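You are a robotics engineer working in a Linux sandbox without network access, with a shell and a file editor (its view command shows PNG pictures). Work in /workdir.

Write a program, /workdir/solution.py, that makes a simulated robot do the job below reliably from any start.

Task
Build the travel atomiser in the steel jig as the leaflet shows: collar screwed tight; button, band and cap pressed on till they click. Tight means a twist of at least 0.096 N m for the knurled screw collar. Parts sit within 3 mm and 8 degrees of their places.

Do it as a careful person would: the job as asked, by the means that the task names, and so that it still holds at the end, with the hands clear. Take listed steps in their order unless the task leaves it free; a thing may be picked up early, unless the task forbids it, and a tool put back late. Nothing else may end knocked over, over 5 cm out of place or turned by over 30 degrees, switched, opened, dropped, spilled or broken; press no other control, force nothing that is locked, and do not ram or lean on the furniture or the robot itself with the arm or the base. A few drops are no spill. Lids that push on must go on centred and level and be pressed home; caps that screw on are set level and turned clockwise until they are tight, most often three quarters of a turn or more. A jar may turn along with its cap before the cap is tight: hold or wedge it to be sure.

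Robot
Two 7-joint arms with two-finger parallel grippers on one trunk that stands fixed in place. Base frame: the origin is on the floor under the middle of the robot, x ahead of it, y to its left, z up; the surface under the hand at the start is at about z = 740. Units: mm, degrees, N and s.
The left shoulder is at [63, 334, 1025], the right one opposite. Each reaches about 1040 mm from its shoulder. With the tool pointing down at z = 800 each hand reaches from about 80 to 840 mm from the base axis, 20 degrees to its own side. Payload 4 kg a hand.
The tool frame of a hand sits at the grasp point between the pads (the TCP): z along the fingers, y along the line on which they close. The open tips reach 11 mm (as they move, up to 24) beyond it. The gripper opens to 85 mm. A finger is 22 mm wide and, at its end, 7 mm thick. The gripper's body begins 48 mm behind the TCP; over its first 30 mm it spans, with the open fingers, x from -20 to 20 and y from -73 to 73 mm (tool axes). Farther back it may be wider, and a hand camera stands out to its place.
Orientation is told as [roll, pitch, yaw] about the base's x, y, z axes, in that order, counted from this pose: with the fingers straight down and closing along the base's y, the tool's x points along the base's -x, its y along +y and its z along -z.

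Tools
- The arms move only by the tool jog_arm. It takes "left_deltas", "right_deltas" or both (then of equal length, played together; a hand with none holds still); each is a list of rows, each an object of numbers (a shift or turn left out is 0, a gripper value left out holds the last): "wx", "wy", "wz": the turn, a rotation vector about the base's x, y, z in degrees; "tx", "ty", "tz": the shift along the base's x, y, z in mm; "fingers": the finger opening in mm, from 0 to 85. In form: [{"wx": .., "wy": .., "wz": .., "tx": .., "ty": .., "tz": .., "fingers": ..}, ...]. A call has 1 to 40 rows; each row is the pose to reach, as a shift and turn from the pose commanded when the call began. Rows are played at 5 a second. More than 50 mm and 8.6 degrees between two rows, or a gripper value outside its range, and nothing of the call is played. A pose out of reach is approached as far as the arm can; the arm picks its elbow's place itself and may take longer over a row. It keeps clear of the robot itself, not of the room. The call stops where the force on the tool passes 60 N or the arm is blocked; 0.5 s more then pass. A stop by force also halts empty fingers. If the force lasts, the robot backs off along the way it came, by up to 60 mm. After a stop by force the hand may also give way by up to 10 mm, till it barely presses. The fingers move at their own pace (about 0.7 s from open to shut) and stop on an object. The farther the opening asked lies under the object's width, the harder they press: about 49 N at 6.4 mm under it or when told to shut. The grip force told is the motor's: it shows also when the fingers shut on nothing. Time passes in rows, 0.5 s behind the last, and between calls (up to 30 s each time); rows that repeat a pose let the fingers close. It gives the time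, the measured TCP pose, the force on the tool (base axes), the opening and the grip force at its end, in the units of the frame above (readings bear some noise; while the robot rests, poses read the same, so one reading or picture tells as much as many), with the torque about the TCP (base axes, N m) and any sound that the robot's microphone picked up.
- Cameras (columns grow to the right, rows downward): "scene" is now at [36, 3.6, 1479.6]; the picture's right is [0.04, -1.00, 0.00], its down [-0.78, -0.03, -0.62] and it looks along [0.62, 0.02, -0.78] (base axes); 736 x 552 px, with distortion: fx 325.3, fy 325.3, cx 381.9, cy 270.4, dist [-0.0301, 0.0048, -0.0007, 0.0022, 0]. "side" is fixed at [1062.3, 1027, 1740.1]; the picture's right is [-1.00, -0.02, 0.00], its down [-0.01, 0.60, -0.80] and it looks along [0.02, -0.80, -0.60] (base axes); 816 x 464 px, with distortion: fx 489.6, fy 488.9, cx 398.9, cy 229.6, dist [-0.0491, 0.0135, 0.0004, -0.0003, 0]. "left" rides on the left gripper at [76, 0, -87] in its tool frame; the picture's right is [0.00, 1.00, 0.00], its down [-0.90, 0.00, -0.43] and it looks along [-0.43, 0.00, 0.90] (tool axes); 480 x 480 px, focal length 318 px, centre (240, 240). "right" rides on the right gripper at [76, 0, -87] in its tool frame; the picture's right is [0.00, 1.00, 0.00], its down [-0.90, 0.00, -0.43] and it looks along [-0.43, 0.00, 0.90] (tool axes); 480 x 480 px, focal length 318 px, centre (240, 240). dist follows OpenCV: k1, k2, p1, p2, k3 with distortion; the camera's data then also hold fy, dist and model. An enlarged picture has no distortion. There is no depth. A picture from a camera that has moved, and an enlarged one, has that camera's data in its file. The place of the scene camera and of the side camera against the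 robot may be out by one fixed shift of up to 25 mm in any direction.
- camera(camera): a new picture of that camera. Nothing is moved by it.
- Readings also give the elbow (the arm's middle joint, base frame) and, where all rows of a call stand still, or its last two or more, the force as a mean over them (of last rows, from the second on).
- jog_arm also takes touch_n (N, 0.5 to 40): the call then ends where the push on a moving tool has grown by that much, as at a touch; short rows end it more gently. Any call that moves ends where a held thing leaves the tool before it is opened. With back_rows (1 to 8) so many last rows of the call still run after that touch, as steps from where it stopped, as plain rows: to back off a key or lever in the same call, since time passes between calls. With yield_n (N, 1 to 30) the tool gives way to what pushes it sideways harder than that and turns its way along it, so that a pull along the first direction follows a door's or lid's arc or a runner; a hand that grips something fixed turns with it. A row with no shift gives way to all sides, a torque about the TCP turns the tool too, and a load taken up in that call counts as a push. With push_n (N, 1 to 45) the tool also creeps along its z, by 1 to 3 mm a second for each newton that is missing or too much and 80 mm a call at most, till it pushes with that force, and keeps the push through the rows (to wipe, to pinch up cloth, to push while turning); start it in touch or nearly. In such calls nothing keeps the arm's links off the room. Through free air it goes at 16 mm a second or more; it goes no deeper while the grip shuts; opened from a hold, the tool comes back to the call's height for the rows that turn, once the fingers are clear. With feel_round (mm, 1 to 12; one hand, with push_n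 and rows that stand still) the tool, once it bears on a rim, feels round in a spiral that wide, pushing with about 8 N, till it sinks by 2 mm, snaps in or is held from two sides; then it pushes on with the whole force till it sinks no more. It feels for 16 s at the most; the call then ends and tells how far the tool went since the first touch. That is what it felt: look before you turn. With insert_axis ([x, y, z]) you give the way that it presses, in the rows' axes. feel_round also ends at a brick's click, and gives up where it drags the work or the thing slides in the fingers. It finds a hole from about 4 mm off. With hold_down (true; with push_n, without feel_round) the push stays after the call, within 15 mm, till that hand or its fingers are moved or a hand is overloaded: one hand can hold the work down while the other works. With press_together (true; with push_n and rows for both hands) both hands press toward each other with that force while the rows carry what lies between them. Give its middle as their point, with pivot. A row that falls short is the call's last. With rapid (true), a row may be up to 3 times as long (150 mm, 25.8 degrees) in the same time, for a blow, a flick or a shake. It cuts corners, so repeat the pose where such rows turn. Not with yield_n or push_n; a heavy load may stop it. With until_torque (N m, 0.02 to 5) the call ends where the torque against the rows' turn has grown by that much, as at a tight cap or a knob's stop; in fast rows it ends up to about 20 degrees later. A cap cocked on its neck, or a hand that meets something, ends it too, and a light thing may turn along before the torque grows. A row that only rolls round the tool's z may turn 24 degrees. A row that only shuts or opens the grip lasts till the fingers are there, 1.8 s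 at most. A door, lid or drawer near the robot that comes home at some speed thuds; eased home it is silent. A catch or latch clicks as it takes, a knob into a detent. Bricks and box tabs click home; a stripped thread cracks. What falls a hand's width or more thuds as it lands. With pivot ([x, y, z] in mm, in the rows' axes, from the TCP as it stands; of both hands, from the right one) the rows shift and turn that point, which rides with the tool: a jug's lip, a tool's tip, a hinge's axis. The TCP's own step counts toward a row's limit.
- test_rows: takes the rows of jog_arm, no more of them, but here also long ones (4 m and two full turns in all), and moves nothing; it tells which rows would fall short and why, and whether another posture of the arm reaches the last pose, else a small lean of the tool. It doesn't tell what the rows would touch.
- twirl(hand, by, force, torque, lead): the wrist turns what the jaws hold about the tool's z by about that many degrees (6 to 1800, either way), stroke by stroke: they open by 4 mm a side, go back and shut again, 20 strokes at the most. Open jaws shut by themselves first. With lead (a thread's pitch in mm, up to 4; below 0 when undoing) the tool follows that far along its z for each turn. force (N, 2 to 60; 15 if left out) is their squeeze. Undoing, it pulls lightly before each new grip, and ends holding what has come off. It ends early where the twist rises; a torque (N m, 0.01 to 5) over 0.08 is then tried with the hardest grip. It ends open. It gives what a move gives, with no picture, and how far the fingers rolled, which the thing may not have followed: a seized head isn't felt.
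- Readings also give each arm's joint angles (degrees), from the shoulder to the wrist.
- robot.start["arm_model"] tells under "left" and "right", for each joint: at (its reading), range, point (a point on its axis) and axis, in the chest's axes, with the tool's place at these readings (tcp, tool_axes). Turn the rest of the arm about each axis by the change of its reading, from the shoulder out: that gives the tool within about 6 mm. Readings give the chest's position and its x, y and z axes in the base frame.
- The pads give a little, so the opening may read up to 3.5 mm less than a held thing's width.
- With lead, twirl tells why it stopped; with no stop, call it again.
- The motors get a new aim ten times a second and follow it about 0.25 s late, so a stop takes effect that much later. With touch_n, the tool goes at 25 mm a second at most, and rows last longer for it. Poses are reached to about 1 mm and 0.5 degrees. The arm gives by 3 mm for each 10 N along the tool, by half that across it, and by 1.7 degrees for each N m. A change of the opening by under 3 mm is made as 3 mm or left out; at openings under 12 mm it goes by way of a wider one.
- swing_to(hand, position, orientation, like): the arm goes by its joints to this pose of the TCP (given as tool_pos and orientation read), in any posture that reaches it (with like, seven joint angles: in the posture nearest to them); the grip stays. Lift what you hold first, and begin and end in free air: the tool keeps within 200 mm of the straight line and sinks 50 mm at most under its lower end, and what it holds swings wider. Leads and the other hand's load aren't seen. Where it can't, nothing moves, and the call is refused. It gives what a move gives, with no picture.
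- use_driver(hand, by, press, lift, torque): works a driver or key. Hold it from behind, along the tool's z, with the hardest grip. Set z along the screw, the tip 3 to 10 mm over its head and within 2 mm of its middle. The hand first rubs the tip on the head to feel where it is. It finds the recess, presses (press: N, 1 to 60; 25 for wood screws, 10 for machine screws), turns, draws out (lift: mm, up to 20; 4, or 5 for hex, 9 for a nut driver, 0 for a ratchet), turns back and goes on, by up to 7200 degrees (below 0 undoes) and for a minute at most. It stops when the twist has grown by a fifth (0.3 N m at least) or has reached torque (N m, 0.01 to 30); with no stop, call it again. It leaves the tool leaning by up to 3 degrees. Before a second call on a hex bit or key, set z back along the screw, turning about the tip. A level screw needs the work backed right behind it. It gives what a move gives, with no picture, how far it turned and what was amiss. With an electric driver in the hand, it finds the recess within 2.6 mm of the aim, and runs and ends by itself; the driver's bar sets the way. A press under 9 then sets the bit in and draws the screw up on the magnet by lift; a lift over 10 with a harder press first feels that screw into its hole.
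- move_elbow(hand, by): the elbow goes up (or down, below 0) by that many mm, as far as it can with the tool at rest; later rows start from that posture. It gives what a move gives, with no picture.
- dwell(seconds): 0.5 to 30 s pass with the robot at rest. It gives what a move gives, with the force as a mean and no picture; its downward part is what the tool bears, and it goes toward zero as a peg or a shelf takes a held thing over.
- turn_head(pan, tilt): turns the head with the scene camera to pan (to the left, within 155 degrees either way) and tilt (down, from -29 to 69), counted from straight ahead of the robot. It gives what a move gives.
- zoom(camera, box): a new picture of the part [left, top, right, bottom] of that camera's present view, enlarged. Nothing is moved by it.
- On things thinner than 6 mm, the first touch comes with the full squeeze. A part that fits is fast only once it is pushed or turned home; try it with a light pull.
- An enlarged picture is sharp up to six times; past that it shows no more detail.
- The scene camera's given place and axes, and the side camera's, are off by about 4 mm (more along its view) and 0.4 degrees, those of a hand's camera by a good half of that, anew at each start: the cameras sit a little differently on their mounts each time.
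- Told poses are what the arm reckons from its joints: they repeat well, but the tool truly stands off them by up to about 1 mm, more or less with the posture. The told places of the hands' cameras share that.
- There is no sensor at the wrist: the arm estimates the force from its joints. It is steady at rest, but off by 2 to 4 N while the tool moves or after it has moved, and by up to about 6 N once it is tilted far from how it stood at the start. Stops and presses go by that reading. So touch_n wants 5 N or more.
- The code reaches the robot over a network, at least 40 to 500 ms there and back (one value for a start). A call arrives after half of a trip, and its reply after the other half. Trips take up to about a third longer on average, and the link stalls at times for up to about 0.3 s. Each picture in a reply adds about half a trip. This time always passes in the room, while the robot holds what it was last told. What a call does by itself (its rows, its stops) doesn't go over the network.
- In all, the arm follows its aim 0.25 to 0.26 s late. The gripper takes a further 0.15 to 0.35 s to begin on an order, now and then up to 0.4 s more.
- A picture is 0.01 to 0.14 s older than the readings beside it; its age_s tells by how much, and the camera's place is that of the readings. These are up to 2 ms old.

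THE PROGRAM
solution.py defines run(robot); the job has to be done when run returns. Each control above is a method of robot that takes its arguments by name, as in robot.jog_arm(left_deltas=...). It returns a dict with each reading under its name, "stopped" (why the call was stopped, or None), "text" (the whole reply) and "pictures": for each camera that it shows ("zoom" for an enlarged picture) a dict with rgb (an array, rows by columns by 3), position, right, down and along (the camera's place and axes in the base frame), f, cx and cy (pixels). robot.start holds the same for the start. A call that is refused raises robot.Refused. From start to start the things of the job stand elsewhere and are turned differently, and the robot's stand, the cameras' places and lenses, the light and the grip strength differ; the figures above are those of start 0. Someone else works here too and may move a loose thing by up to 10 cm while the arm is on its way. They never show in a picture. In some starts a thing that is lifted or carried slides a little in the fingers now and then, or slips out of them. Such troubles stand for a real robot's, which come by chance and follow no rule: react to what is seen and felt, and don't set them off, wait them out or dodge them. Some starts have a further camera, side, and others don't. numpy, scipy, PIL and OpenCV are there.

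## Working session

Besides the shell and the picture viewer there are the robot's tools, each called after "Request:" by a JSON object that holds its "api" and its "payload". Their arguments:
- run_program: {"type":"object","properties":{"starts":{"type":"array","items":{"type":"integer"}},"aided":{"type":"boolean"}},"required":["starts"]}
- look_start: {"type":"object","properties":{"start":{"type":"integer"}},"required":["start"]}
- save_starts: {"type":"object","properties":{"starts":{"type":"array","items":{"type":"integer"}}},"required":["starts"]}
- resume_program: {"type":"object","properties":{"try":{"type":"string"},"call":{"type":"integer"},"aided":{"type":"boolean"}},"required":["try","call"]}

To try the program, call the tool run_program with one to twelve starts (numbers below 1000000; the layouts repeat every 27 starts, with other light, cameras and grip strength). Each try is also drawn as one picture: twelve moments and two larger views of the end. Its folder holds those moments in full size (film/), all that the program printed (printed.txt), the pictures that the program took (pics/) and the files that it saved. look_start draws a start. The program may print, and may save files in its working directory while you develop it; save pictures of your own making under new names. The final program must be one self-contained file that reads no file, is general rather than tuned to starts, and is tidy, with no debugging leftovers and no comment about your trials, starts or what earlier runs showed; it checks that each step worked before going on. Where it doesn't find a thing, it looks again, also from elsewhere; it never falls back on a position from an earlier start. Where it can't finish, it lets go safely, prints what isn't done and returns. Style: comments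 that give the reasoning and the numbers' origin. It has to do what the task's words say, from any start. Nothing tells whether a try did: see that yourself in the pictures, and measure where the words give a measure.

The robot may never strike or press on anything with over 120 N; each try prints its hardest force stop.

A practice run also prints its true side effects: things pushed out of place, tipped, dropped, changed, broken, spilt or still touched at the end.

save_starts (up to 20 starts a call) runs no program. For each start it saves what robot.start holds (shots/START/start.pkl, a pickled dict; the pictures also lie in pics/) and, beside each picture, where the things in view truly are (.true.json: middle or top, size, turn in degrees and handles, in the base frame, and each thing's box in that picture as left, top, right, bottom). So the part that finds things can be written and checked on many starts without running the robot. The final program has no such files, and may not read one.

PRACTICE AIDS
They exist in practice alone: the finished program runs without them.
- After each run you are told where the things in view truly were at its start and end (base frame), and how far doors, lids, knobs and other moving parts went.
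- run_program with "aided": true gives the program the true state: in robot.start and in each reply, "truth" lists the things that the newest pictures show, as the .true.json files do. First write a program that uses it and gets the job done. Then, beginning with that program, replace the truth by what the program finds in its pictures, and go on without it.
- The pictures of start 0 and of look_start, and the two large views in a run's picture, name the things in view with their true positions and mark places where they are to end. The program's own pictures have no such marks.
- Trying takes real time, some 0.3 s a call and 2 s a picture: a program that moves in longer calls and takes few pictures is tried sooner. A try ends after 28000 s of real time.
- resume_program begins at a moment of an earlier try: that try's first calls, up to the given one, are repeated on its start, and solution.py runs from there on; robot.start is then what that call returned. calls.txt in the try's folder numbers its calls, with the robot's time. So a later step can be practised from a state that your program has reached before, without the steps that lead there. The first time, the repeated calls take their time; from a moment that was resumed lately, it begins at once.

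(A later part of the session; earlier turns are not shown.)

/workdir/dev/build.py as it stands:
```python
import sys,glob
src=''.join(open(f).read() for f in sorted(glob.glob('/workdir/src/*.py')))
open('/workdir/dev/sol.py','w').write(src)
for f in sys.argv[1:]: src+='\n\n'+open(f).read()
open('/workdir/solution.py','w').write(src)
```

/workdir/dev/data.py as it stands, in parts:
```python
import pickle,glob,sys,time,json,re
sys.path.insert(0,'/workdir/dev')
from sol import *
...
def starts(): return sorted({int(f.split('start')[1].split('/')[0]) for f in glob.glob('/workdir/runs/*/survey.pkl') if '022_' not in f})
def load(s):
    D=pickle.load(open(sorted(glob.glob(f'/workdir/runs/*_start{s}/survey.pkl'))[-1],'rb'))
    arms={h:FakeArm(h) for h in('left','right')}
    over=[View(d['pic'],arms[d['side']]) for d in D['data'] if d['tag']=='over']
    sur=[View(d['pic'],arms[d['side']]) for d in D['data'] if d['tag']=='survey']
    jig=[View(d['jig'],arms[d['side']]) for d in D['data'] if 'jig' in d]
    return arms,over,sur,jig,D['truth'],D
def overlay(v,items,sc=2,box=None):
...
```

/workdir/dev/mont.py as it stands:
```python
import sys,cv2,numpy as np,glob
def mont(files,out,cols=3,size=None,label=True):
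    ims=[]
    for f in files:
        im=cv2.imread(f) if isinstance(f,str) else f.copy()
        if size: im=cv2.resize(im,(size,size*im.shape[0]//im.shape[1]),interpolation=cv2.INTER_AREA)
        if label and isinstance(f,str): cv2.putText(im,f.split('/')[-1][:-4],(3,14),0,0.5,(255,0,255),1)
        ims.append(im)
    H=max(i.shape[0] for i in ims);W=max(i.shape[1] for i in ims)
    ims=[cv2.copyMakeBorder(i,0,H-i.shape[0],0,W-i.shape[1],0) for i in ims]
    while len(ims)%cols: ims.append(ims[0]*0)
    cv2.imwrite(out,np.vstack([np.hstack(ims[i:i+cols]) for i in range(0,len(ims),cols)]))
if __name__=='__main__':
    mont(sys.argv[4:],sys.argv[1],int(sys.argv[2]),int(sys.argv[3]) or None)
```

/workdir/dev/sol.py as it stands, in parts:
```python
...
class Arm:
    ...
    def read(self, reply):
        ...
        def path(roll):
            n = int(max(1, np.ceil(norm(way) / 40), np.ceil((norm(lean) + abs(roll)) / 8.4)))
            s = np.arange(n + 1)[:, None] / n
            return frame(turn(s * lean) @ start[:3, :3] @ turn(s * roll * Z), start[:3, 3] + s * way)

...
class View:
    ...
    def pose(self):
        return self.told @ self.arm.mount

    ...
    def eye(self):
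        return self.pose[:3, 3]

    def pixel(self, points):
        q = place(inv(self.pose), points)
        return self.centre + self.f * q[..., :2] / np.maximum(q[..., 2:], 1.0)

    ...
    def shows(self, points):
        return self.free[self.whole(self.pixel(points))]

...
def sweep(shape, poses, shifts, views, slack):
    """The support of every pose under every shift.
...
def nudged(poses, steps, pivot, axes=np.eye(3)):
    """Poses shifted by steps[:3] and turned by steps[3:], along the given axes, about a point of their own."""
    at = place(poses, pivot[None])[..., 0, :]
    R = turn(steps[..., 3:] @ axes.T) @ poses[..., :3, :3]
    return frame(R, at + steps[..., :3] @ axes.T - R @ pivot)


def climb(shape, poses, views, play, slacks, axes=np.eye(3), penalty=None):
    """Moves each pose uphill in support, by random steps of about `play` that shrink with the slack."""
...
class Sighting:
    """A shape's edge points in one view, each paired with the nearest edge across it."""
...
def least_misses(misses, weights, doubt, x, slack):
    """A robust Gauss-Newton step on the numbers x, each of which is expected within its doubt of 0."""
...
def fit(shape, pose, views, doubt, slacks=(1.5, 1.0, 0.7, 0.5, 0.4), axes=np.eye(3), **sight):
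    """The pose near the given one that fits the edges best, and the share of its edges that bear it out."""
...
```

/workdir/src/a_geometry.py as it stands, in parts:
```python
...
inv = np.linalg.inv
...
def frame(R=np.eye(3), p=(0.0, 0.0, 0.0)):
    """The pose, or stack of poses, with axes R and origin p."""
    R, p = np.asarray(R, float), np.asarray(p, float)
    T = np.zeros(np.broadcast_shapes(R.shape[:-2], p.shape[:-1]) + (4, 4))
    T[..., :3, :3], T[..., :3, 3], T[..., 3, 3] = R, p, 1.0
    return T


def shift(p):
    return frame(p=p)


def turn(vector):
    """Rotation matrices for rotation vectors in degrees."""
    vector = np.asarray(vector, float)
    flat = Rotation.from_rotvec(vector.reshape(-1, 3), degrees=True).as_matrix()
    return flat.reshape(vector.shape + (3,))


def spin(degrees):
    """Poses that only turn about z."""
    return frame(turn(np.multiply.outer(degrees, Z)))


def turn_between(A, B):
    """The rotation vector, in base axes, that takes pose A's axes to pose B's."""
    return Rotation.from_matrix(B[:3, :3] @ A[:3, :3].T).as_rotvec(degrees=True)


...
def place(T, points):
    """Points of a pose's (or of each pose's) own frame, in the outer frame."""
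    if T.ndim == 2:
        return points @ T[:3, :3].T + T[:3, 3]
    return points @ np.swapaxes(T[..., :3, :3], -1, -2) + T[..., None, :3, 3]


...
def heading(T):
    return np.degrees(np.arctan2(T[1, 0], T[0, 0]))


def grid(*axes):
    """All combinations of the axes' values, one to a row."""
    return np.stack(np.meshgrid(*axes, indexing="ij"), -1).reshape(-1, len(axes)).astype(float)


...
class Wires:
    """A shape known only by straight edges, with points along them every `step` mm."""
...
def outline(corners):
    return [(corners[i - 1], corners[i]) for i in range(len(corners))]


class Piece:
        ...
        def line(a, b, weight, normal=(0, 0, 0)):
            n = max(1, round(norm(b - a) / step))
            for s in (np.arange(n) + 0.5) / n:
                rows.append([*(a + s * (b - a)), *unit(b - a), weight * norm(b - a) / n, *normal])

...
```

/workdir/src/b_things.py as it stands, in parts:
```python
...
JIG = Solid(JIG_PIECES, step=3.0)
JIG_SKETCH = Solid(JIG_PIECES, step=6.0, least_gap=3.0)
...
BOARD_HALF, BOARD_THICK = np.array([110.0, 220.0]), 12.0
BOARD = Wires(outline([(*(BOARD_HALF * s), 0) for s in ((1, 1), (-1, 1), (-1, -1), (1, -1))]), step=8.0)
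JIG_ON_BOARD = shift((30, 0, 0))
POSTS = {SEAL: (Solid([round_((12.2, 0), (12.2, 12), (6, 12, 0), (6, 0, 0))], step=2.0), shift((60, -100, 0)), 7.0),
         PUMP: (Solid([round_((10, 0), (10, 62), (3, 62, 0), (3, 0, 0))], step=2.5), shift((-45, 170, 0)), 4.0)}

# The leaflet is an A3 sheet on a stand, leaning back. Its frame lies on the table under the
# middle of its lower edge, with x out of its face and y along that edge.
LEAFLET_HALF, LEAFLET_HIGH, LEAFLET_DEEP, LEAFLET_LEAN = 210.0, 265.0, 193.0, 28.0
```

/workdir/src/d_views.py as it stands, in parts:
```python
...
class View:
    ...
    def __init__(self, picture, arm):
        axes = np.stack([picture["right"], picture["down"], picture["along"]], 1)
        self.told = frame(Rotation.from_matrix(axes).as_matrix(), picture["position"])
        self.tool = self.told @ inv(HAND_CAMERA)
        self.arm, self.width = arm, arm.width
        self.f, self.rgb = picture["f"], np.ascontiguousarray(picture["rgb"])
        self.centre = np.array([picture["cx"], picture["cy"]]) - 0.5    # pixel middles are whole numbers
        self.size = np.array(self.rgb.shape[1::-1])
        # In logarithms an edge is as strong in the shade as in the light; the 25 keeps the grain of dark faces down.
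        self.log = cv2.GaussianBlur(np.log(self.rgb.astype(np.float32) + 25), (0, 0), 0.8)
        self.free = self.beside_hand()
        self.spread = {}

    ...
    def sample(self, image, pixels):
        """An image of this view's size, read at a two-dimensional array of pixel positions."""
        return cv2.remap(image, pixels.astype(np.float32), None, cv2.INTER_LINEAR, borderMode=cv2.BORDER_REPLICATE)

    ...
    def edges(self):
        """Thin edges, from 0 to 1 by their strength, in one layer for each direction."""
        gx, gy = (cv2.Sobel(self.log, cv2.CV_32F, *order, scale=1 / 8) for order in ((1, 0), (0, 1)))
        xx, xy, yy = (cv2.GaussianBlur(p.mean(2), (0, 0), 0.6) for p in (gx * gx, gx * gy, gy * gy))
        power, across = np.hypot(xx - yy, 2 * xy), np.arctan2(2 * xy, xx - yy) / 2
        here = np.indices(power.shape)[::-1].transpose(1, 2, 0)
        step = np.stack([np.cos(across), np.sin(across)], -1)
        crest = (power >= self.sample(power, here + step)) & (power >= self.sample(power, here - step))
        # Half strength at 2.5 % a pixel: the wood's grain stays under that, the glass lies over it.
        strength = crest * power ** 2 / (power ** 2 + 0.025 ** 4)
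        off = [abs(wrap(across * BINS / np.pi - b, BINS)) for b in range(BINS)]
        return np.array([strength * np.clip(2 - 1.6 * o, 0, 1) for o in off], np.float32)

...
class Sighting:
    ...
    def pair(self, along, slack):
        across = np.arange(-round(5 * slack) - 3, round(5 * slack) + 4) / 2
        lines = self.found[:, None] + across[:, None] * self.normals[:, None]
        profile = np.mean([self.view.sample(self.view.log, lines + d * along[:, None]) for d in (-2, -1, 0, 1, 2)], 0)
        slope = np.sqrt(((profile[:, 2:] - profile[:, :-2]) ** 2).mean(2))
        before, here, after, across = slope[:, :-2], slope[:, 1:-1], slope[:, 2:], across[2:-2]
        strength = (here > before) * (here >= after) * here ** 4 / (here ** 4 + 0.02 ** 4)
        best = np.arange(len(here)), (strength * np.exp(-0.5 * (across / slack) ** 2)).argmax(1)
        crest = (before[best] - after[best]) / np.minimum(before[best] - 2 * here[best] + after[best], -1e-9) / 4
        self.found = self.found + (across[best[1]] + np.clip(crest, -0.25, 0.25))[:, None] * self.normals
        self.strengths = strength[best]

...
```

View /workdir/tmp/m.png

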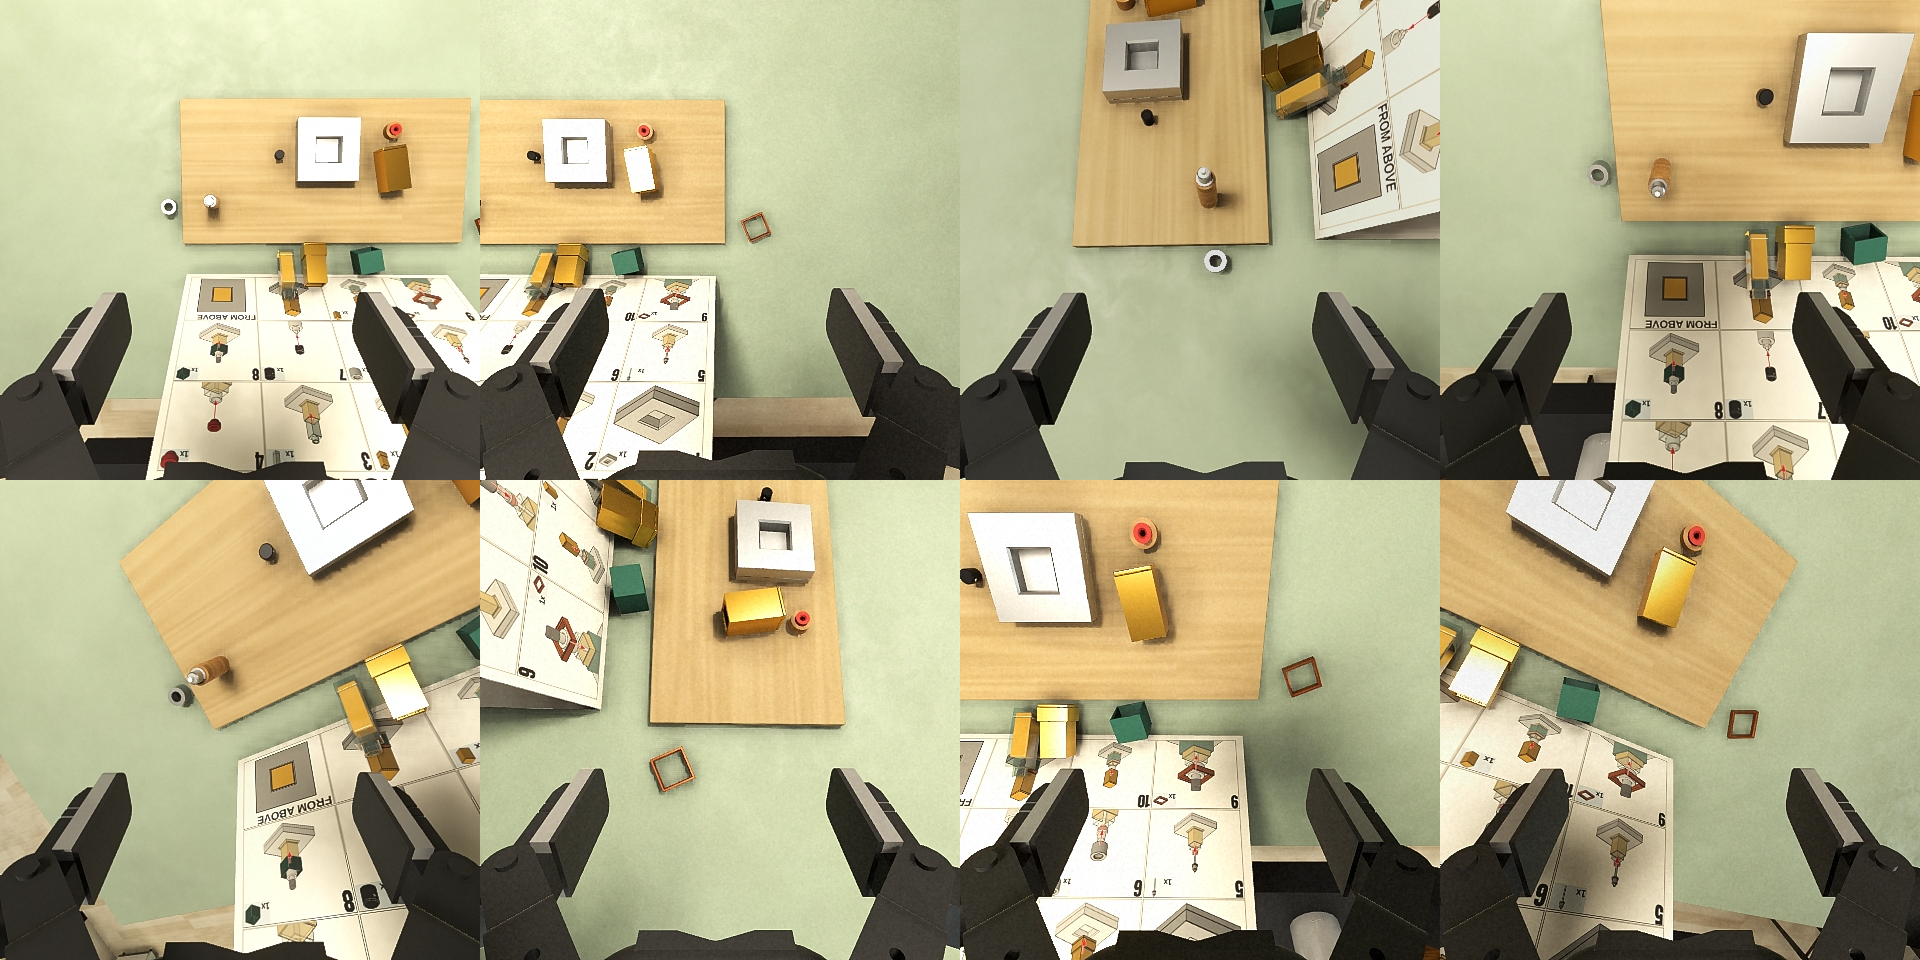

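```bash
cd /workdir && cat > tmp/a.py <<'E'
import sys; sys.path.insert(0,'/workdir/dev')
from data import *
ims=[]
for s in starts():
    arms,over,sur,jig,truth,D=load(s)
    im=over[0].rgb[:,:,::-1].copy(); cv2.putText(im,str(s),(5,25),0,0.8,(255,0,255),2); ims.append(im)
mont(ims,'tmp/m.png',4)
E
python tmp/a.py
```

```text
(no output)
```

View /workdir/tmp/m.png

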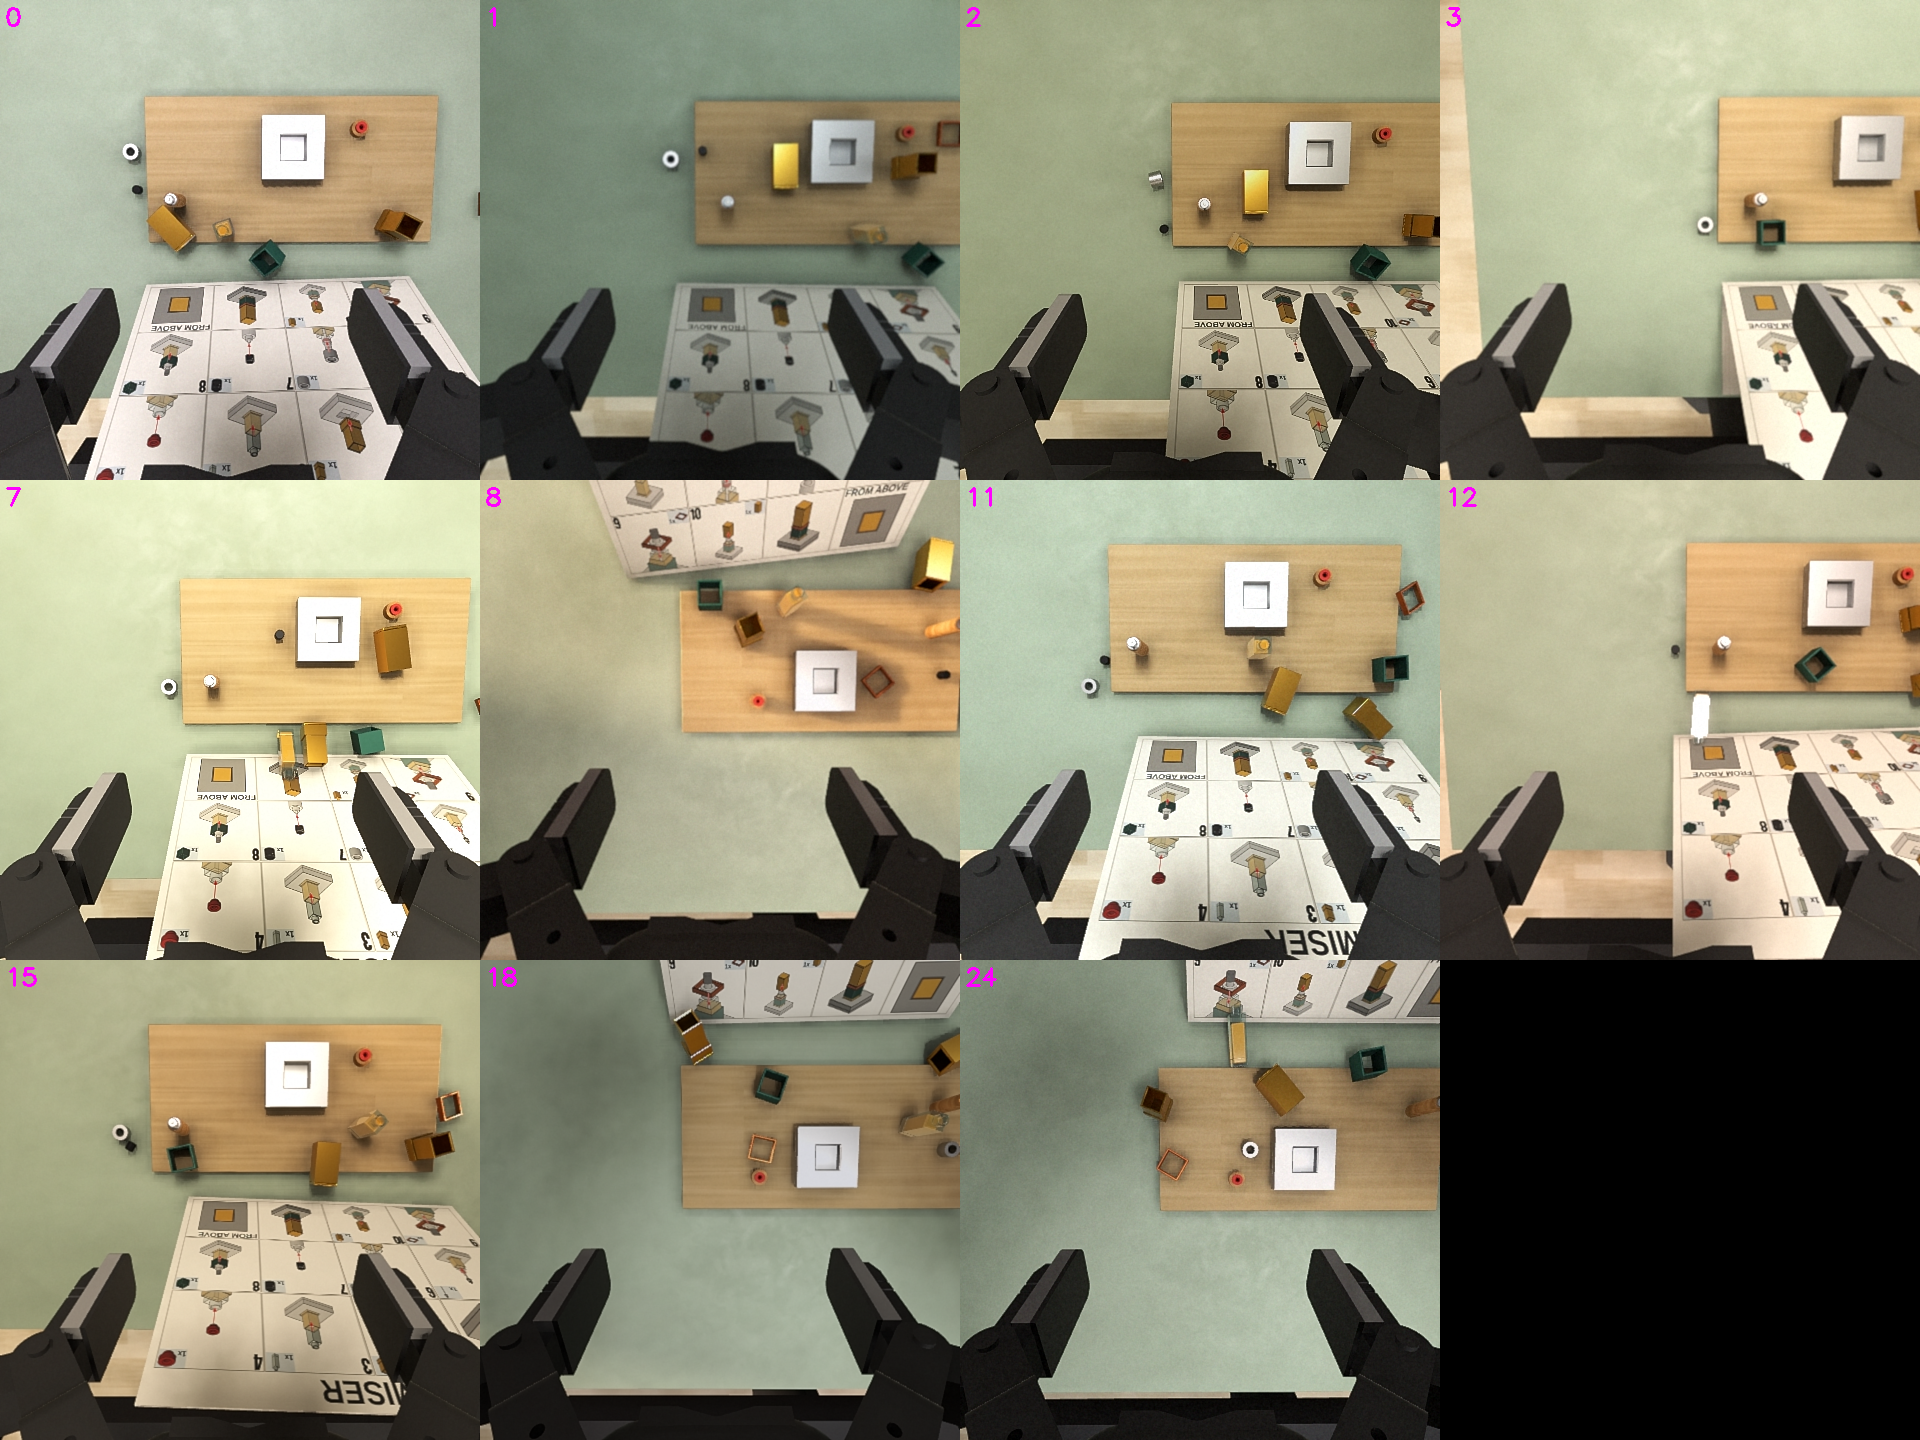

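```bash
cd /workdir && python - <<'E'
import re
s=open('src/b_things.py').read()
s=s.replace('''BOARD = Wires(outline([(*(BOARD_HALF * s), 0) for s in ((1, 1), (-1, 1), (-1, -1), (1, -1))]), step=8.0)
JIG_ON_BOARD = shift((30, 0, 0))
''','''JIG_ON_BOARD = shift((30, 0, 0))
CORNERS = np.array([(1, 1, 0), (-1, 1, 0), (-1, -1, 0), (1, -1, 0)])
BOARD = Wires(outline(CORNERS * [*BOARD_HALF, 0]) + outline(place(JIG_ON_BOARD, CORNERS * JIG.half + JIG.top * Z)), step=5.0)
''')
s=s.replace('''LEAFLET_HALF, LEAFLET_HIGH, LEAFLET_DEEP, LEAFLET_LEAN = 210.0, 265.0, 193.0, 28.0''','''LEAFLET_HALF, LEAFLET_HIGH, LEAFLET_DEEP, LEAFLET_LEAN = 210.0, 265.0, 193.0, 28.0
LEAFLET_UP = turn(-LEAFLET_LEAN * Y) @ Z
LEAFLET = Wires(outline([LEAFLET_HALF * side * Y + up * LEAFLET_UP for side, up in ((1, 0), (-1, 0), (-1, 297), (1, 297))]), step=8.0)''')
open('src/b_things.py','w').write(s)
E
cat > src/e_bench.py <<'E'


# ---------------------------------------------------------------------------------------------
# Finding the board, the leaflet and the parts
# ---------------------------------------------------------------------------------------------

TABLE = 740.0       # as told; the pictures have the last word


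def scan(shape, turns, centres, shifts, views, slack, keep):
    """The best poses of a shape whose middle lies at a shift from one of the centres."""
    poses, scores = [], []
    for centre in centres:
        drawn = frame(turns, centre - turns @ shape.middle)
        score = sweep(shape, drawn, shifts, [view for view in views if view.shows(centre)], slack)
        best = np.argsort(-score.max(1))[:keep]
        poses.append(shift(shifts[score[best].argmax(1)]) @ drawn[best])
        scores.append(score[best].max(1))
    order = np.argsort(-np.concatenate(scores))
    return np.concatenate(poses)[order], np.concatenate(scores)[order]


def find_board(views):
    """The board's pose, from the jig's square and the board's outline round it."""
    centres = grid(np.arange(360, 961, 80), np.arange(-400, 401, 80), [TABLE + BOARD_THICK + JIG.middle[2]])
    shifts = grid(np.arange(-40, 40, 5), np.arange(-40, 40, 5), [0])
    jigs, _ = scan(JIG_SKETCH, spin(np.arange(0, 90, 6))[:, :3, :3], centres, shifts, views, 5.0, keep=1)
    jigs, _ = climb(JIG_SKETCH, jigs[:4], views, [3, 3, 3, 0, 0, 2], (5.0, 4.0))
    boards = (jigs[:, None] @ spin([0, 90, 180, 270]) @ inv(JIG_ON_BOARD)).reshape(-1, 4, 4)
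    boards, scores = climb(BOARD, boards, views, [3, 3, 3, 0, 0, 1.5], (7.0, 5.0))
    return boards[0], scores


def calibrate(board, views):
    """Finds how each hand camera really sits on its mount, and returns the board's true pose.

    The board is first fitted in every picture alone. The mounts and the one board pose that
    explain all these edges at once are then solved for.
    """
    seen = []
    for view in views:
        alone, _ = climb(BOARD, board[None], [view], [3, 3, 4, 0.3, 0.3, 0.4], (6.0, 4.0, 2.5, 1.5))
        alone, share = fit(BOARD, alone[0], [view], [9, 9, 9, 1, 1, 1])
        if share > 0.3:
            seen.append(Sighting(view, BOARD, alone, 0.5))
    arms = list({sighting.view.arm: None for sighting in seen})
    level = frame(turn(heading(board) * Z), (*board[:2, 3], TABLE + BOARD_THICK))

    def misses(x):
        for arm, mount in zip(arms, x[6:].reshape(-1, 6)):
            arm.mount = frame(turn(mount[3:]), mount[:3])
        return np.concatenate([sighting.misses(nudged(level, x[:6], np.zeros(3))) for sighting in seen])

    # The arm's own error, about 0.4 mm, is shared by all edges of a picture.
    weights = np.concatenate([s.lengths * s.strengths / (s.lengths * s.strengths).sum() for s in seen]) * 4 / 0.4 ** 2
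    doubt = np.array([50, 50, 1, 0.05, 0.05, 5] + [3, 3, 5, 0.3, 0.3, 0.3] * len(arms))
    x = np.zeros(len(doubt))
    for slack in (20, 5, 2, 2):
        x = least_misses(misses, weights, doubt, x, slack)
    r = misses(x)
    return nudged(level, x[:6], np.zeros(3)), np.sqrt((r * r * weights).sum() / weights.sum()), len(seen)
E
python dev/build.py; cat > tmp/a.py <<'E'
import sys; sys.path.insert(0,'/workdir/dev')
from data import *
out={}
for s in starts():
    arms,over,sur,jig,truth,D=load(s)
    t=time.time(); B,sc=find_board(over); t1=time.time()-t
    B2,rms,n=calibrate(B,over+sur); t2=time.time()-t-t1
    print(s,'%.1f %.1f'%(t1,t2),B[:3,3],'%.1f'%heading(B),sc[:5].round(),'|',B2[:3,3]-np.r_[truth['board']['centre'][:2],752],'%.2f rms %.2f'%(heading(B2),rms),n)
    for a in arms.values(): print('     ',a.side,a.mount[:3,3],turn_between(np.eye(4),a.mount))
    out[s]=(B2,{h:a.mount for h,a in arms.items()})
pickle.dump(out,open('tmp/cal.pkl','wb'))
E
python tmp/a.py
```

```text
0 1.1 0.8 [655.8   92.23 748.77] -0.2 [1455.  593.  414.  135.  119.] | [-0.36  1.1  -0.81] 0.14 rms 0.57 8
      left [1.2  2.52 3.26] [ 0.16  0.2  -0.09]
      right [-0.86  1.25 -2.35] [ 0.12  0.14 -0.22]
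1 0.7 0.8 [652.38 -11.49 745.65] -0.0 [1535.  774.  773.  347.  100.] | [ 0.21 -0.44 -0.74] 0.05 rms 0.61 8
      left [-0.57  0.6  -5.93] [ 0.17 -0.15 -0.12]
      right [-0.13 -0.83 -5.45] [0.15 0.01 0.1 ]
2 0.6 0.8 [652.66  -3.21 749.15] 0.1 [1253.  356.  162.  154.  118.] | [ 0.31  2.1  -0.73] 0.17 rms 0.67 8
      left [ 1.04 -0.41 -5.17] [0.32 0.19 0.09]
      right [ 2.18  0.57 -5.06] [-0.02  0.34  0.13]
3 0.6 0.8 [ 653.29 -111.26  748.72] -0.1 [1274.  331.   93.   85.   48.] | [ 1.09  1.58 -0.24] -0.03 rms 0.54 8
      left [-1.08  2.89 -0.8 ] [ 0.05 -0.04 -0.02]
      right [ 0.55 -0.35 -4.63] [ 0.22 -0.41  0.11]
7 0.6 0.7 [654.68  40.77 750.22] 0.2 [1608. 1598.  482.  481.  311.] | [ 0.03 -0.   -0.01] -0.09 rms 0.44 8
      left [-2.51  0.09 -0.97] [0.05 0.26 0.21]
      right [ 1.71  2.2  -3.49] [ 0.12 -0.05  0.42]
8 0.6 0.7 [645.13  13.75 749.89] 179.9 [995. 281. 182. 155. -11.] | [ 0.6   2.54 -0.58] -179.60 rms 0.64 8
      left [-1.62  1.57 -7.1 ] [ 0.39  0.26 -0.19]
      right [-0.31 -0.66  2.79] [-0.06  0.23 -0.63]
11 0.6 0.8 [705.69  88.72 753.13] 0.2 [1274.  378.  252.  212.  183.] | [ 1.12  0.4  -1.24] -0.08 rms 0.43 8
      left [-0.8  -1.24 -0.  ] [-0.31 -0.16  0.1 ]
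      right [ 0.49 -1.31 -0.77] [-0.09  0.    0.14]
12 0.6 0.8 [704.88 -58.24 754.92] 0.0 [1508.  436.  221.  187.  133.] | [ 0.12 -0.42 -0.02] -0.10 rms 0.47 8
      left [ 1.2  -0.08  0.6 ] [-0.05 -0.09 -0.02]
      right [2.98 0.94 1.71] [0.13 0.12 0.12]
15 0.6 0.8 [704.24  88.07 750.05] -0.3 [1398.  410.  242.  211.  201.] | [ 1.48 -0.42 -0.59] -0.46 rms 0.67 8
      left [-2.65 -2.2  -3.45] [ 0.03 -0.1   0.28]
      right [ 1.27  0.35 -2.33] [ 0.06 -0.05  0.11]
18 0.6 0.7 [646.68   8.84 746.92] 179.8 [1507.  759.  400.  371.  209.] | [ 0.68 -1.14 -0.37] -179.97 rms 0.52 8
      left [ 0.49  0.12 -3.9 ] [-0.04 -0.04  0.16]
      right [ 0.33  1.29 -0.68] [ 0.06 -0.08 -0.19]
24 0.6 0.8 [645.08  10.19 742.76] -179.8 [1471.  780.  324.  124.  117.] | [-0.74 -0.22 -1.07] 179.97 rms 0.60 8
      left [ 0.02 -0.56 -2.31] [-0.09  0.26  0.16]
      right [-0.72  0.4  -2.53] [-0.   -0.04 -0.18]
```

```bash
cd /workdir && python - <<'E'
s=open('src/d_views.py').read()
s=s.replace('''        # In logarithms an edge is as strong in the shade as in the light; the 25 keeps the grain of dark faces down.
        self.log = cv2.GaussianBlur(np.log(self.rgb.astype(np.float32) + 25), (0, 0), 0.8)
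''','''        # Edges are judged against the brightness round them, so that they count as much in the
        # shade as in the light. The 25 that is added keeps the grain of dark faces down.
        self.light = cv2.GaussianBlur(self.rgb.astype(np.float32) + 25, (0, 0), 0.8)
''')
s=s.replace('''cv2.Sobel(self.log, cv2.CV_32F, *order, scale=1 / 8)''','''cv2.Sobel(np.log(self.light), cv2.CV_32F, *order, scale=1 / 8)''')
s=s.replace('''self.view.sample(self.view.log, lines''','''self.view.sample(self.view.light, lines''')
s=s.replace('''        strength = (here > before) * (here >= after) * here ** 4 / (here ** 4 + 0.02 ** 4)
''','''        contrast = here / profile[:, 2:-2].mean(2)
        strength = (here > before) * (here >= after) * contrast ** 4 / (contrast ** 4 + 0.02 ** 4)
''')
open('src/d_views.py','w').write(s)
E
python dev/build.py; python tmp/a.py
```

```text
0 1.0 0.9 [655.62  92.98 751.52] -0.0 [1443.  588.  391.  126.  116.] | [-0.3   1.17 -0.8 ] 0.12 rms 0.53 8
      left [1.04 2.78 3.16] [ 0.19  0.21 -0.09]
      right [-0.74  1.57 -2.45] [ 0.16  0.13 -0.21]
1 0.7 0.8 [652.52 -11.17 746.24] -0.1 [1528.  754.  738.  344.  108.] | [ 0.26 -0.52 -0.67] 0.04 rms 0.58 8
      left [-0.77  0.97 -6.19] [ 0.21 -0.13 -0.11]
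      right [-0.05 -0.67 -5.58] [0.17 0.01 0.1 ]
2 0.6 0.8 [653.16  -3.21 747.77] 0.3 [1285.  359.  160.  141.  105.] | [ 0.38  2.02 -0.8 ] 0.14 rms 0.51 8
      left [ 1.41 -0.46 -5.43] [0.31 0.15 0.07]
      right [ 2.2   0.8  -5.21] [0.02 0.36 0.14]
3 0.6 0.8 [ 653.29 -111.02  748.72] -0.1 [1270.  324.   86.   77.   39.] | [ 1.25  1.58 -0.22] -0.05 rms 0.54 8
      left [-1.27  3.21 -1.03] [ 0.08 -0.03 -0.04]
      right [ 0.71 -0.16 -4.93] [ 0.24 -0.42  0.13]
7 0.7 0.8 [654.58  40.99 750.29] 0.2 [1626. 1618.  494.  481.  282.] | [ 0.04 -0.02 -0.07] -0.08 rms 0.47 8
      left [-2.54  0.25 -1.07] [0.07 0.25 0.21]
      right [ 1.72  2.33 -3.56] [ 0.14 -0.04  0.42]
8 0.6 0.8 [645.13  13.77 750.25] 180.0 [982. 272. 226.  60.  14.] | [ 0.58  2.62 -0.51] -179.61 rms 0.64 8
      left [-1.88  1.51 -7.28] [ 0.37  0.29 -0.18]
      right [-0.02 -0.72  2.43] [-0.08  0.19 -0.63]
11 0.6 0.8 [705.69  89.09 753.74] 0.1 [1309.  381.  246.  212.  183.] | [ 1.16  0.4  -1.18] -0.09 rms 0.41 8
      left [-0.91 -0.9  -0.13] [-0.26 -0.15  0.11]
      right [ 0.63 -1.06 -1.01] [-0.06 -0.    0.14]
12 0.7 0.8 [704.66 -58.24 755.61] 0.0 [1524.  433.  231.  204.  132.] | [ 0.2  -0.47 -0.17] -0.10 rms 0.44 8
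      left [1.25 0.12 0.56] [-0.02 -0.1  -0.03]
      right [3.2  1.2  1.54] [0.15 0.1  0.13]
15 0.6 0.8 [704.24  88.07 750.05] -0.3 [1413.  408.  244.  207.  200.] | [ 1.58 -0.44 -0.58] -0.40 rms 0.66 8
      left [-2.26 -1.18 -3.51] [ 0.17 -0.14  0.2 ]
      right [ 1.23  0.73 -2.21] [ 0.17 -0.    0.06]
18 0.6 0.7 [646.68   8.93 747.07] 179.8 [1497.  775.  391.  207.  124.] | [ 0.76 -1.13 -0.22] -179.99 rms 0.50 8
      left [ 0.23  0.1  -4.33] [-0.05 -0.02  0.17]
      right [ 0.66  1.31 -1.05] [ 0.05 -0.12 -0.18]
24 0.6 0.7 [644.6   10.55 743.86] 179.8 [1461.  777.  320.  110.  106.] | [-0.66 -0.22 -0.89] 179.95 rms 0.59 8
      left [-0.11 -0.6  -2.8 ] [-0.11  0.27  0.16]
      right [-0.47  0.44 -2.89] [-0.   -0.07 -0.17]
```

```bash
cd /workdir && cat > tmp/b.py <<'E'
import sys; sys.path.insert(0,'/workdir/dev')
from data import *
cal=pickle.load(open('tmp/cal.pkl','rb'))
ims=[]
for s in (8,15):
    arms,over,sur,jig,truth,D=load(s)
    B,m=cal[s]
    for h in arms: arms[h].mount=m[h]
    for v in over+sur:
        S=Sighting(v,BOARD,B,1.0); r=S.misses(B)
        P,sh=fit(BOARD,B,[v],[9,9,9,1,1,1]); S2=Sighting(v,BOARD,P,0.5); r2=S2.misses(P)
        print(s,v.arm.side,'f',v.f,'med %.2f rms %.2f | alone med %.2f rms %.2f share %.2f'%(np.median(abs(r)),np.sqrt((r*r*S.strengths).sum()/S.strengths.sum()),np.median(abs(r2)),np.sqrt((r2*r2*S2.strengths).sum()/S2.strengths.sum()),sh),P[:3,3]-B[:3,3],turn_between(B,P))
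        im=cv2.resize(v.rgb[:,:,::-1],None,fx=2,fy=2,interpolation=cv2.INTER_CUBIC)
        im[cv2.resize(v.free.astype(np.uint8),None,fx=2,fy=2)==0,2]=120
        px=v.pixel(place(B,S.points))
        for u,n,e in zip(px,S.normals,r):
            cv2.line(im,tuple((u*2+.5).astype(int).tolist()),tuple(((u-n*e*8)*2+.5).astype(int).tolist()),(255,0,0),1)
        if s==15: ims.append(im)
mont(ims[1:5],'tmp/m.png',2)
E
python tmp/b.py
```

```text
8 left f 318.2 med 0.64 rms 0.81 | alone med 0.29 rms 0.81 share 0.90 [ 0.29  0.43 -1.1 ] [0.1  1.34 0.05]
8 right f 318.2 med 0.36 rms 0.68 | alone med 0.18 rms 0.59 share 0.96 [ 0.07  0.21 -0.74] [ 0.08 -0.27 -0.07]
8 left f 318.2 med 0.65 rms 0.84 | alone med 0.29 rms 0.83 share 0.80 [-0.03 -0.91  0.01] [-0.73 -0.33  0.09]
8 left f 318.2 med 0.46 rms 0.61 | alone med 0.21 rms 0.46 share 0.95 [-0.11 -0.28  1.01] [ 0.32 -0.96 -0.05]
8 left f 318.2 med 0.45 rms 0.56 | alone med 0.17 rms 0.52 share 0.85 [ 0.25  0.05 -0.75] [ 0.57 -0.3  -0.08]
8 right f 318.2 med 0.32 rms 0.57 | alone med 0.16 rms 0.45 share 0.98 [0.37 0.07 0.32] [ 0.2  -0.26 -0.11]
8 right f 318.2 med 0.27 rms 0.44 | alone med 0.15 rms 0.41 share 0.96 [ 0.31 -0.38  0.85] [ 0.29 -0.16 -0.06]
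8 right f 318.2 med 0.27 rms 0.43 | alone med 0.11 rms 0.31 share 0.98 [-0.11  0.14  0.07] [ 0.23  0.21 -0.05]
15 left f 318.2 med 0.42 rms 0.64 | alone med 0.15 rms 0.63 share 0.93 [-0.05 -0.14  0.21] [-0.01  0.5   0.05]
15 right f 318.2 med 0.63 rms 0.91 | alone med 0.42 rms 0.90 share 0.88 [ 0.17  0.88 -0.63] [0.28 0.66 0.06]
15 left f 318.2 med 0.40 rms 0.62 | alone med 0.21 rms 0.51 share 0.92 [ 0.32 -0.05  0.6 ] [-0.26  0.56 -0.05]
15 left f 318.2 med 0.15 rms 0.45 | alone med 0.11 rms 0.38 share 0.90 [-0.09  0.02 -0.01] [ 0.03 -0.19  0.01]
15 left f 318.2 med 0.28 rms 0.54 | alone med 0.07 rms 0.35 share 0.90 [ 0.01 -0.44 -0.34] [0.07 0.26 0.02]
15 right f 318.2 med 0.60 rms 0.84 | alone med 0.33 rms 0.71 share 0.87 [0.06 0.51 1.2 ] [0.63 0.83 0.23]
15 right f 318.2 med 0.40 rms 0.57 | alone med 0.17 rms 0.47 share 0.89 [ 0.19 -0.14  0.34] [-0.13 -0.55  0.  ]
15 right f 318.2 med 0.34 rms 0.54 | alone med 0.14 rms 0.51 share 0.84 [-0.13 -0.18 -2.24] [-0.74  0.21  0.02]
```

View /workdir/tmp/m.png

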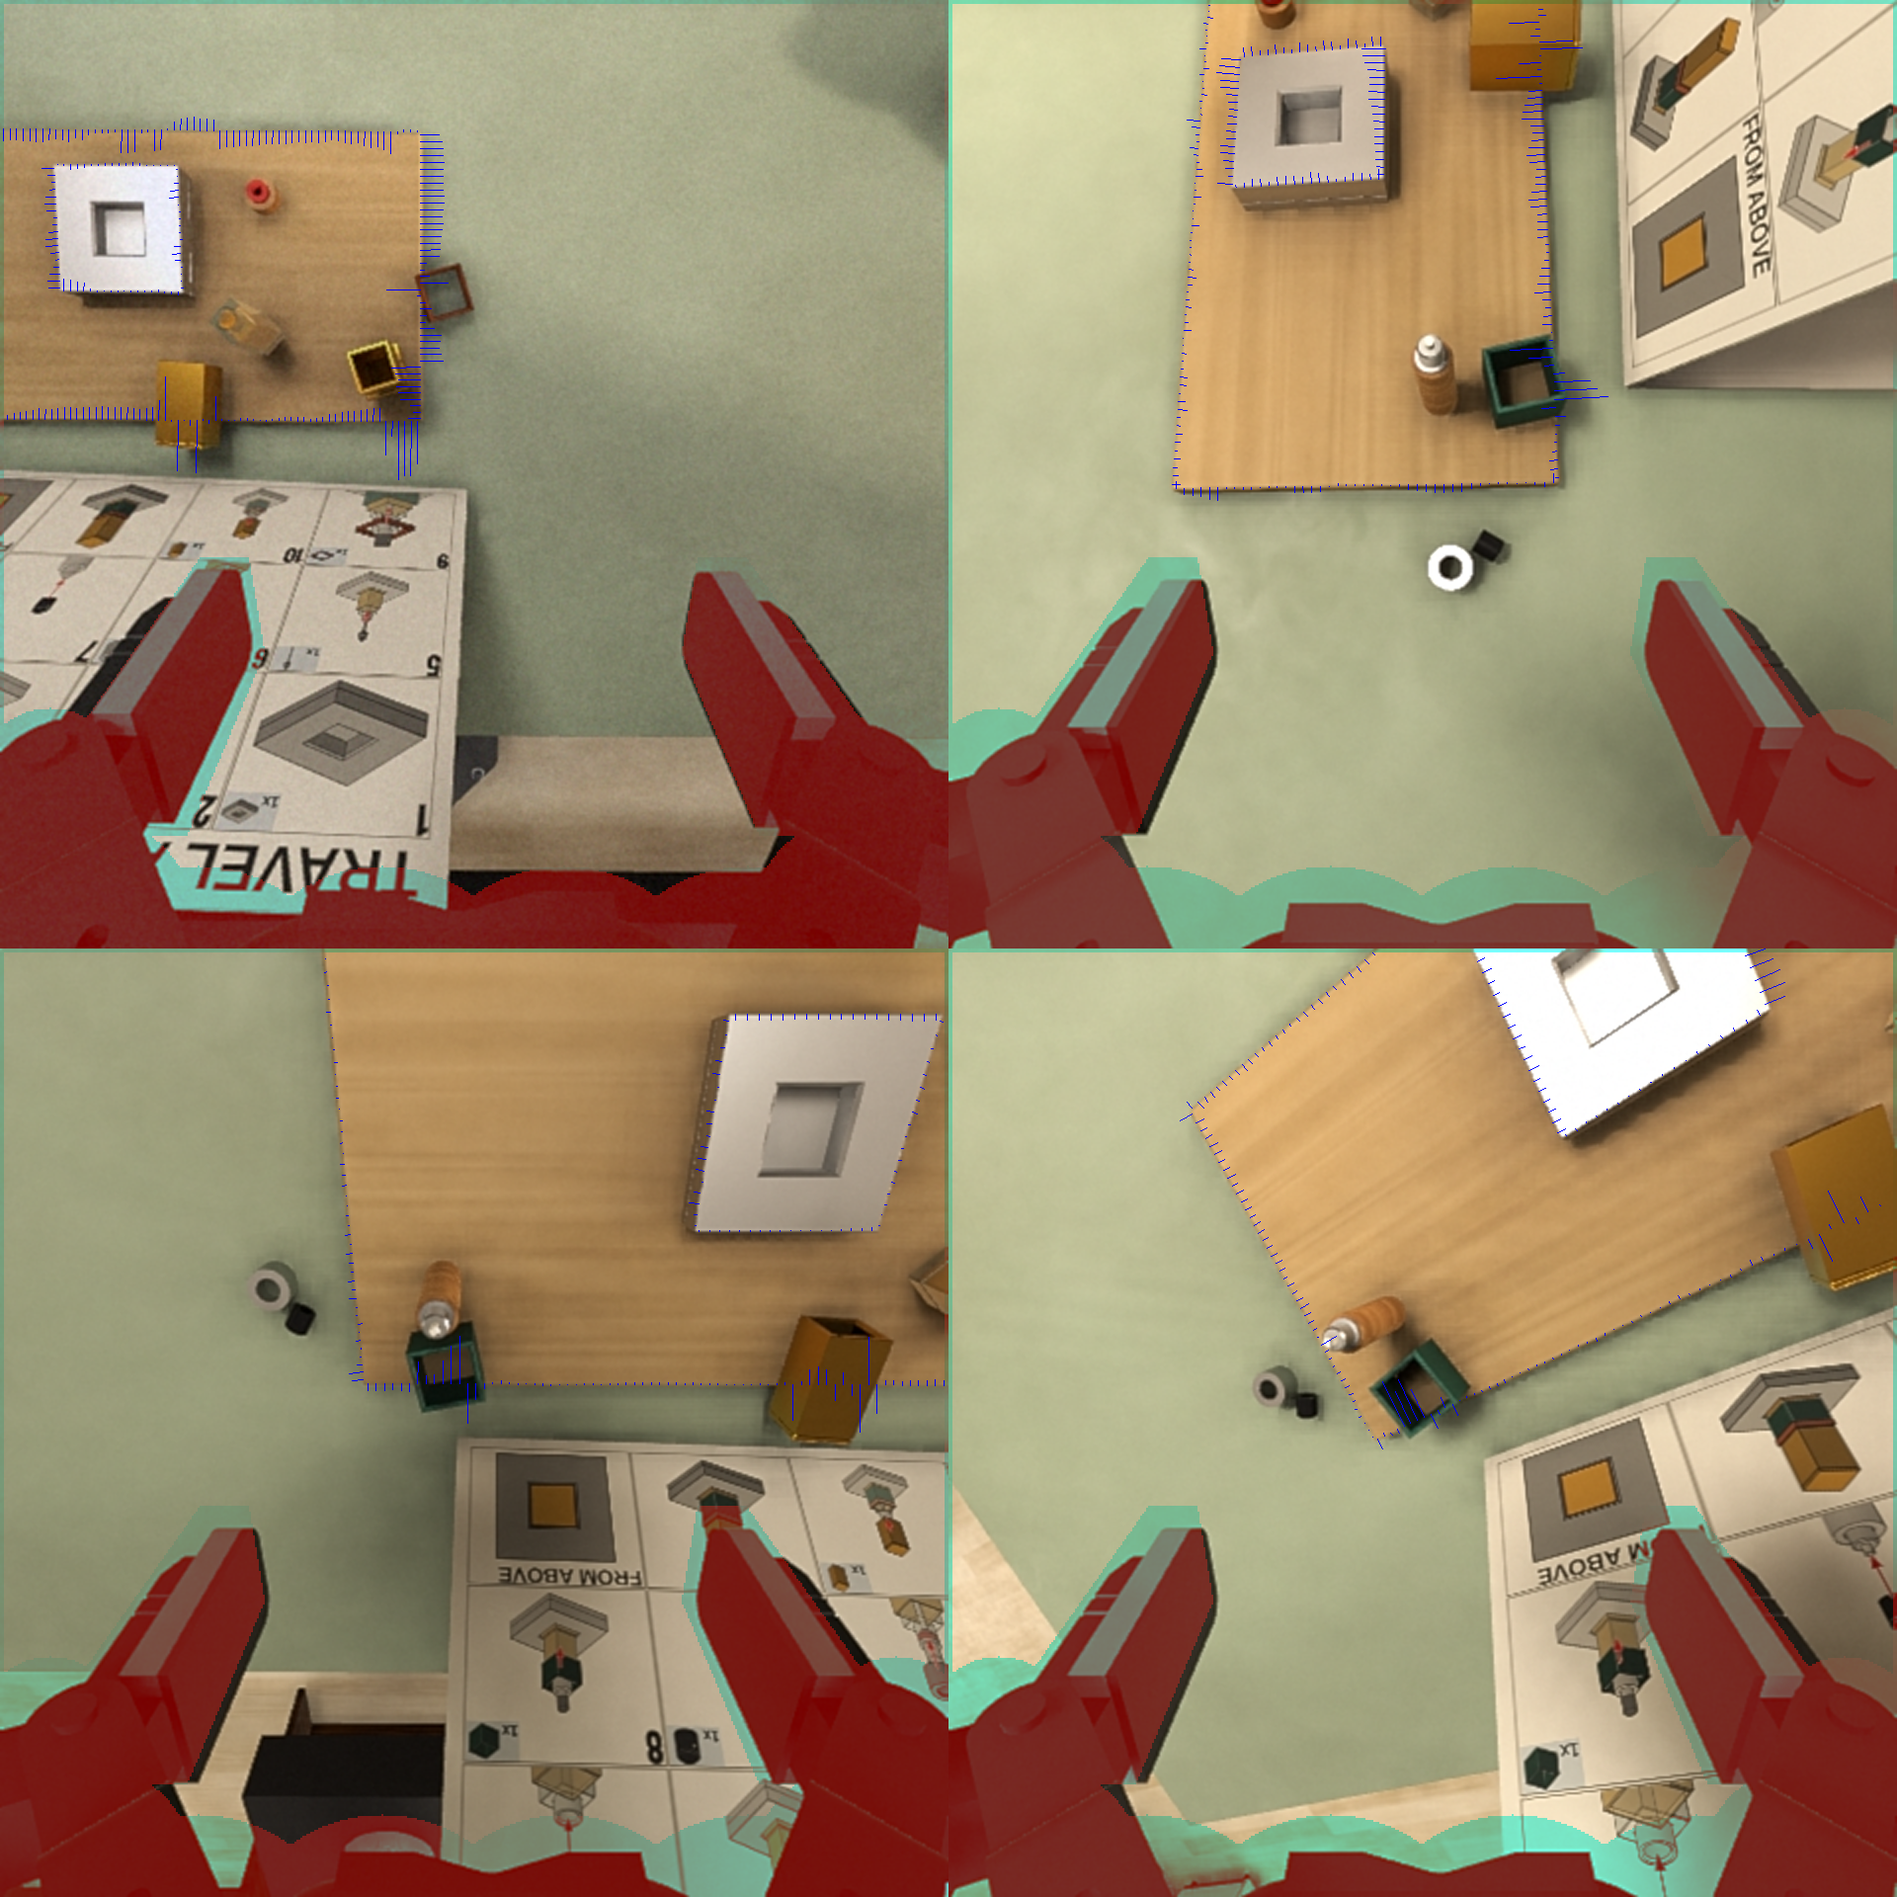

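```bash
cd /workdir && cat > tmp/b.py <<'E'
import sys; sys.path.insert(0,'/workdir/dev')
from data import *
cal=pickle.load(open('tmp/cal.pkl','rb'))
ims=[]
def pads(hx=11,yi=42.5,th=7,t=11,L=37.5):
    seg=[]
    for s in (1,-1):
        seg+=outline([(hx,s*yi,t),(hx,s*(yi+th),t),(hx,s*(yi+th),t-L),(hx,s*yi,t-L)])
        seg+=[((hx,s*yi,t),(-hx,s*yi,t)),((-hx,s*yi,t),(-hx,s*yi,t-L))]
    return Wires(seg,1.5)
P=pads()
for s in (7,0,12,18):
    arms,over,sur,jig,truth,D=load(s)
    B,m=cal[s]
    for h in arms: arms[h].mount=m[h]
    v=sur[0]
    im=overlay(v,[(P,v.tool)],sc=4); print(v.width)
    ims.append(im[1050:1800])
mont(ims[:3],'tmp/m.png',1)
E
python tmp/b.py
```

```text
85.2
85.2
85.2
85.2
```

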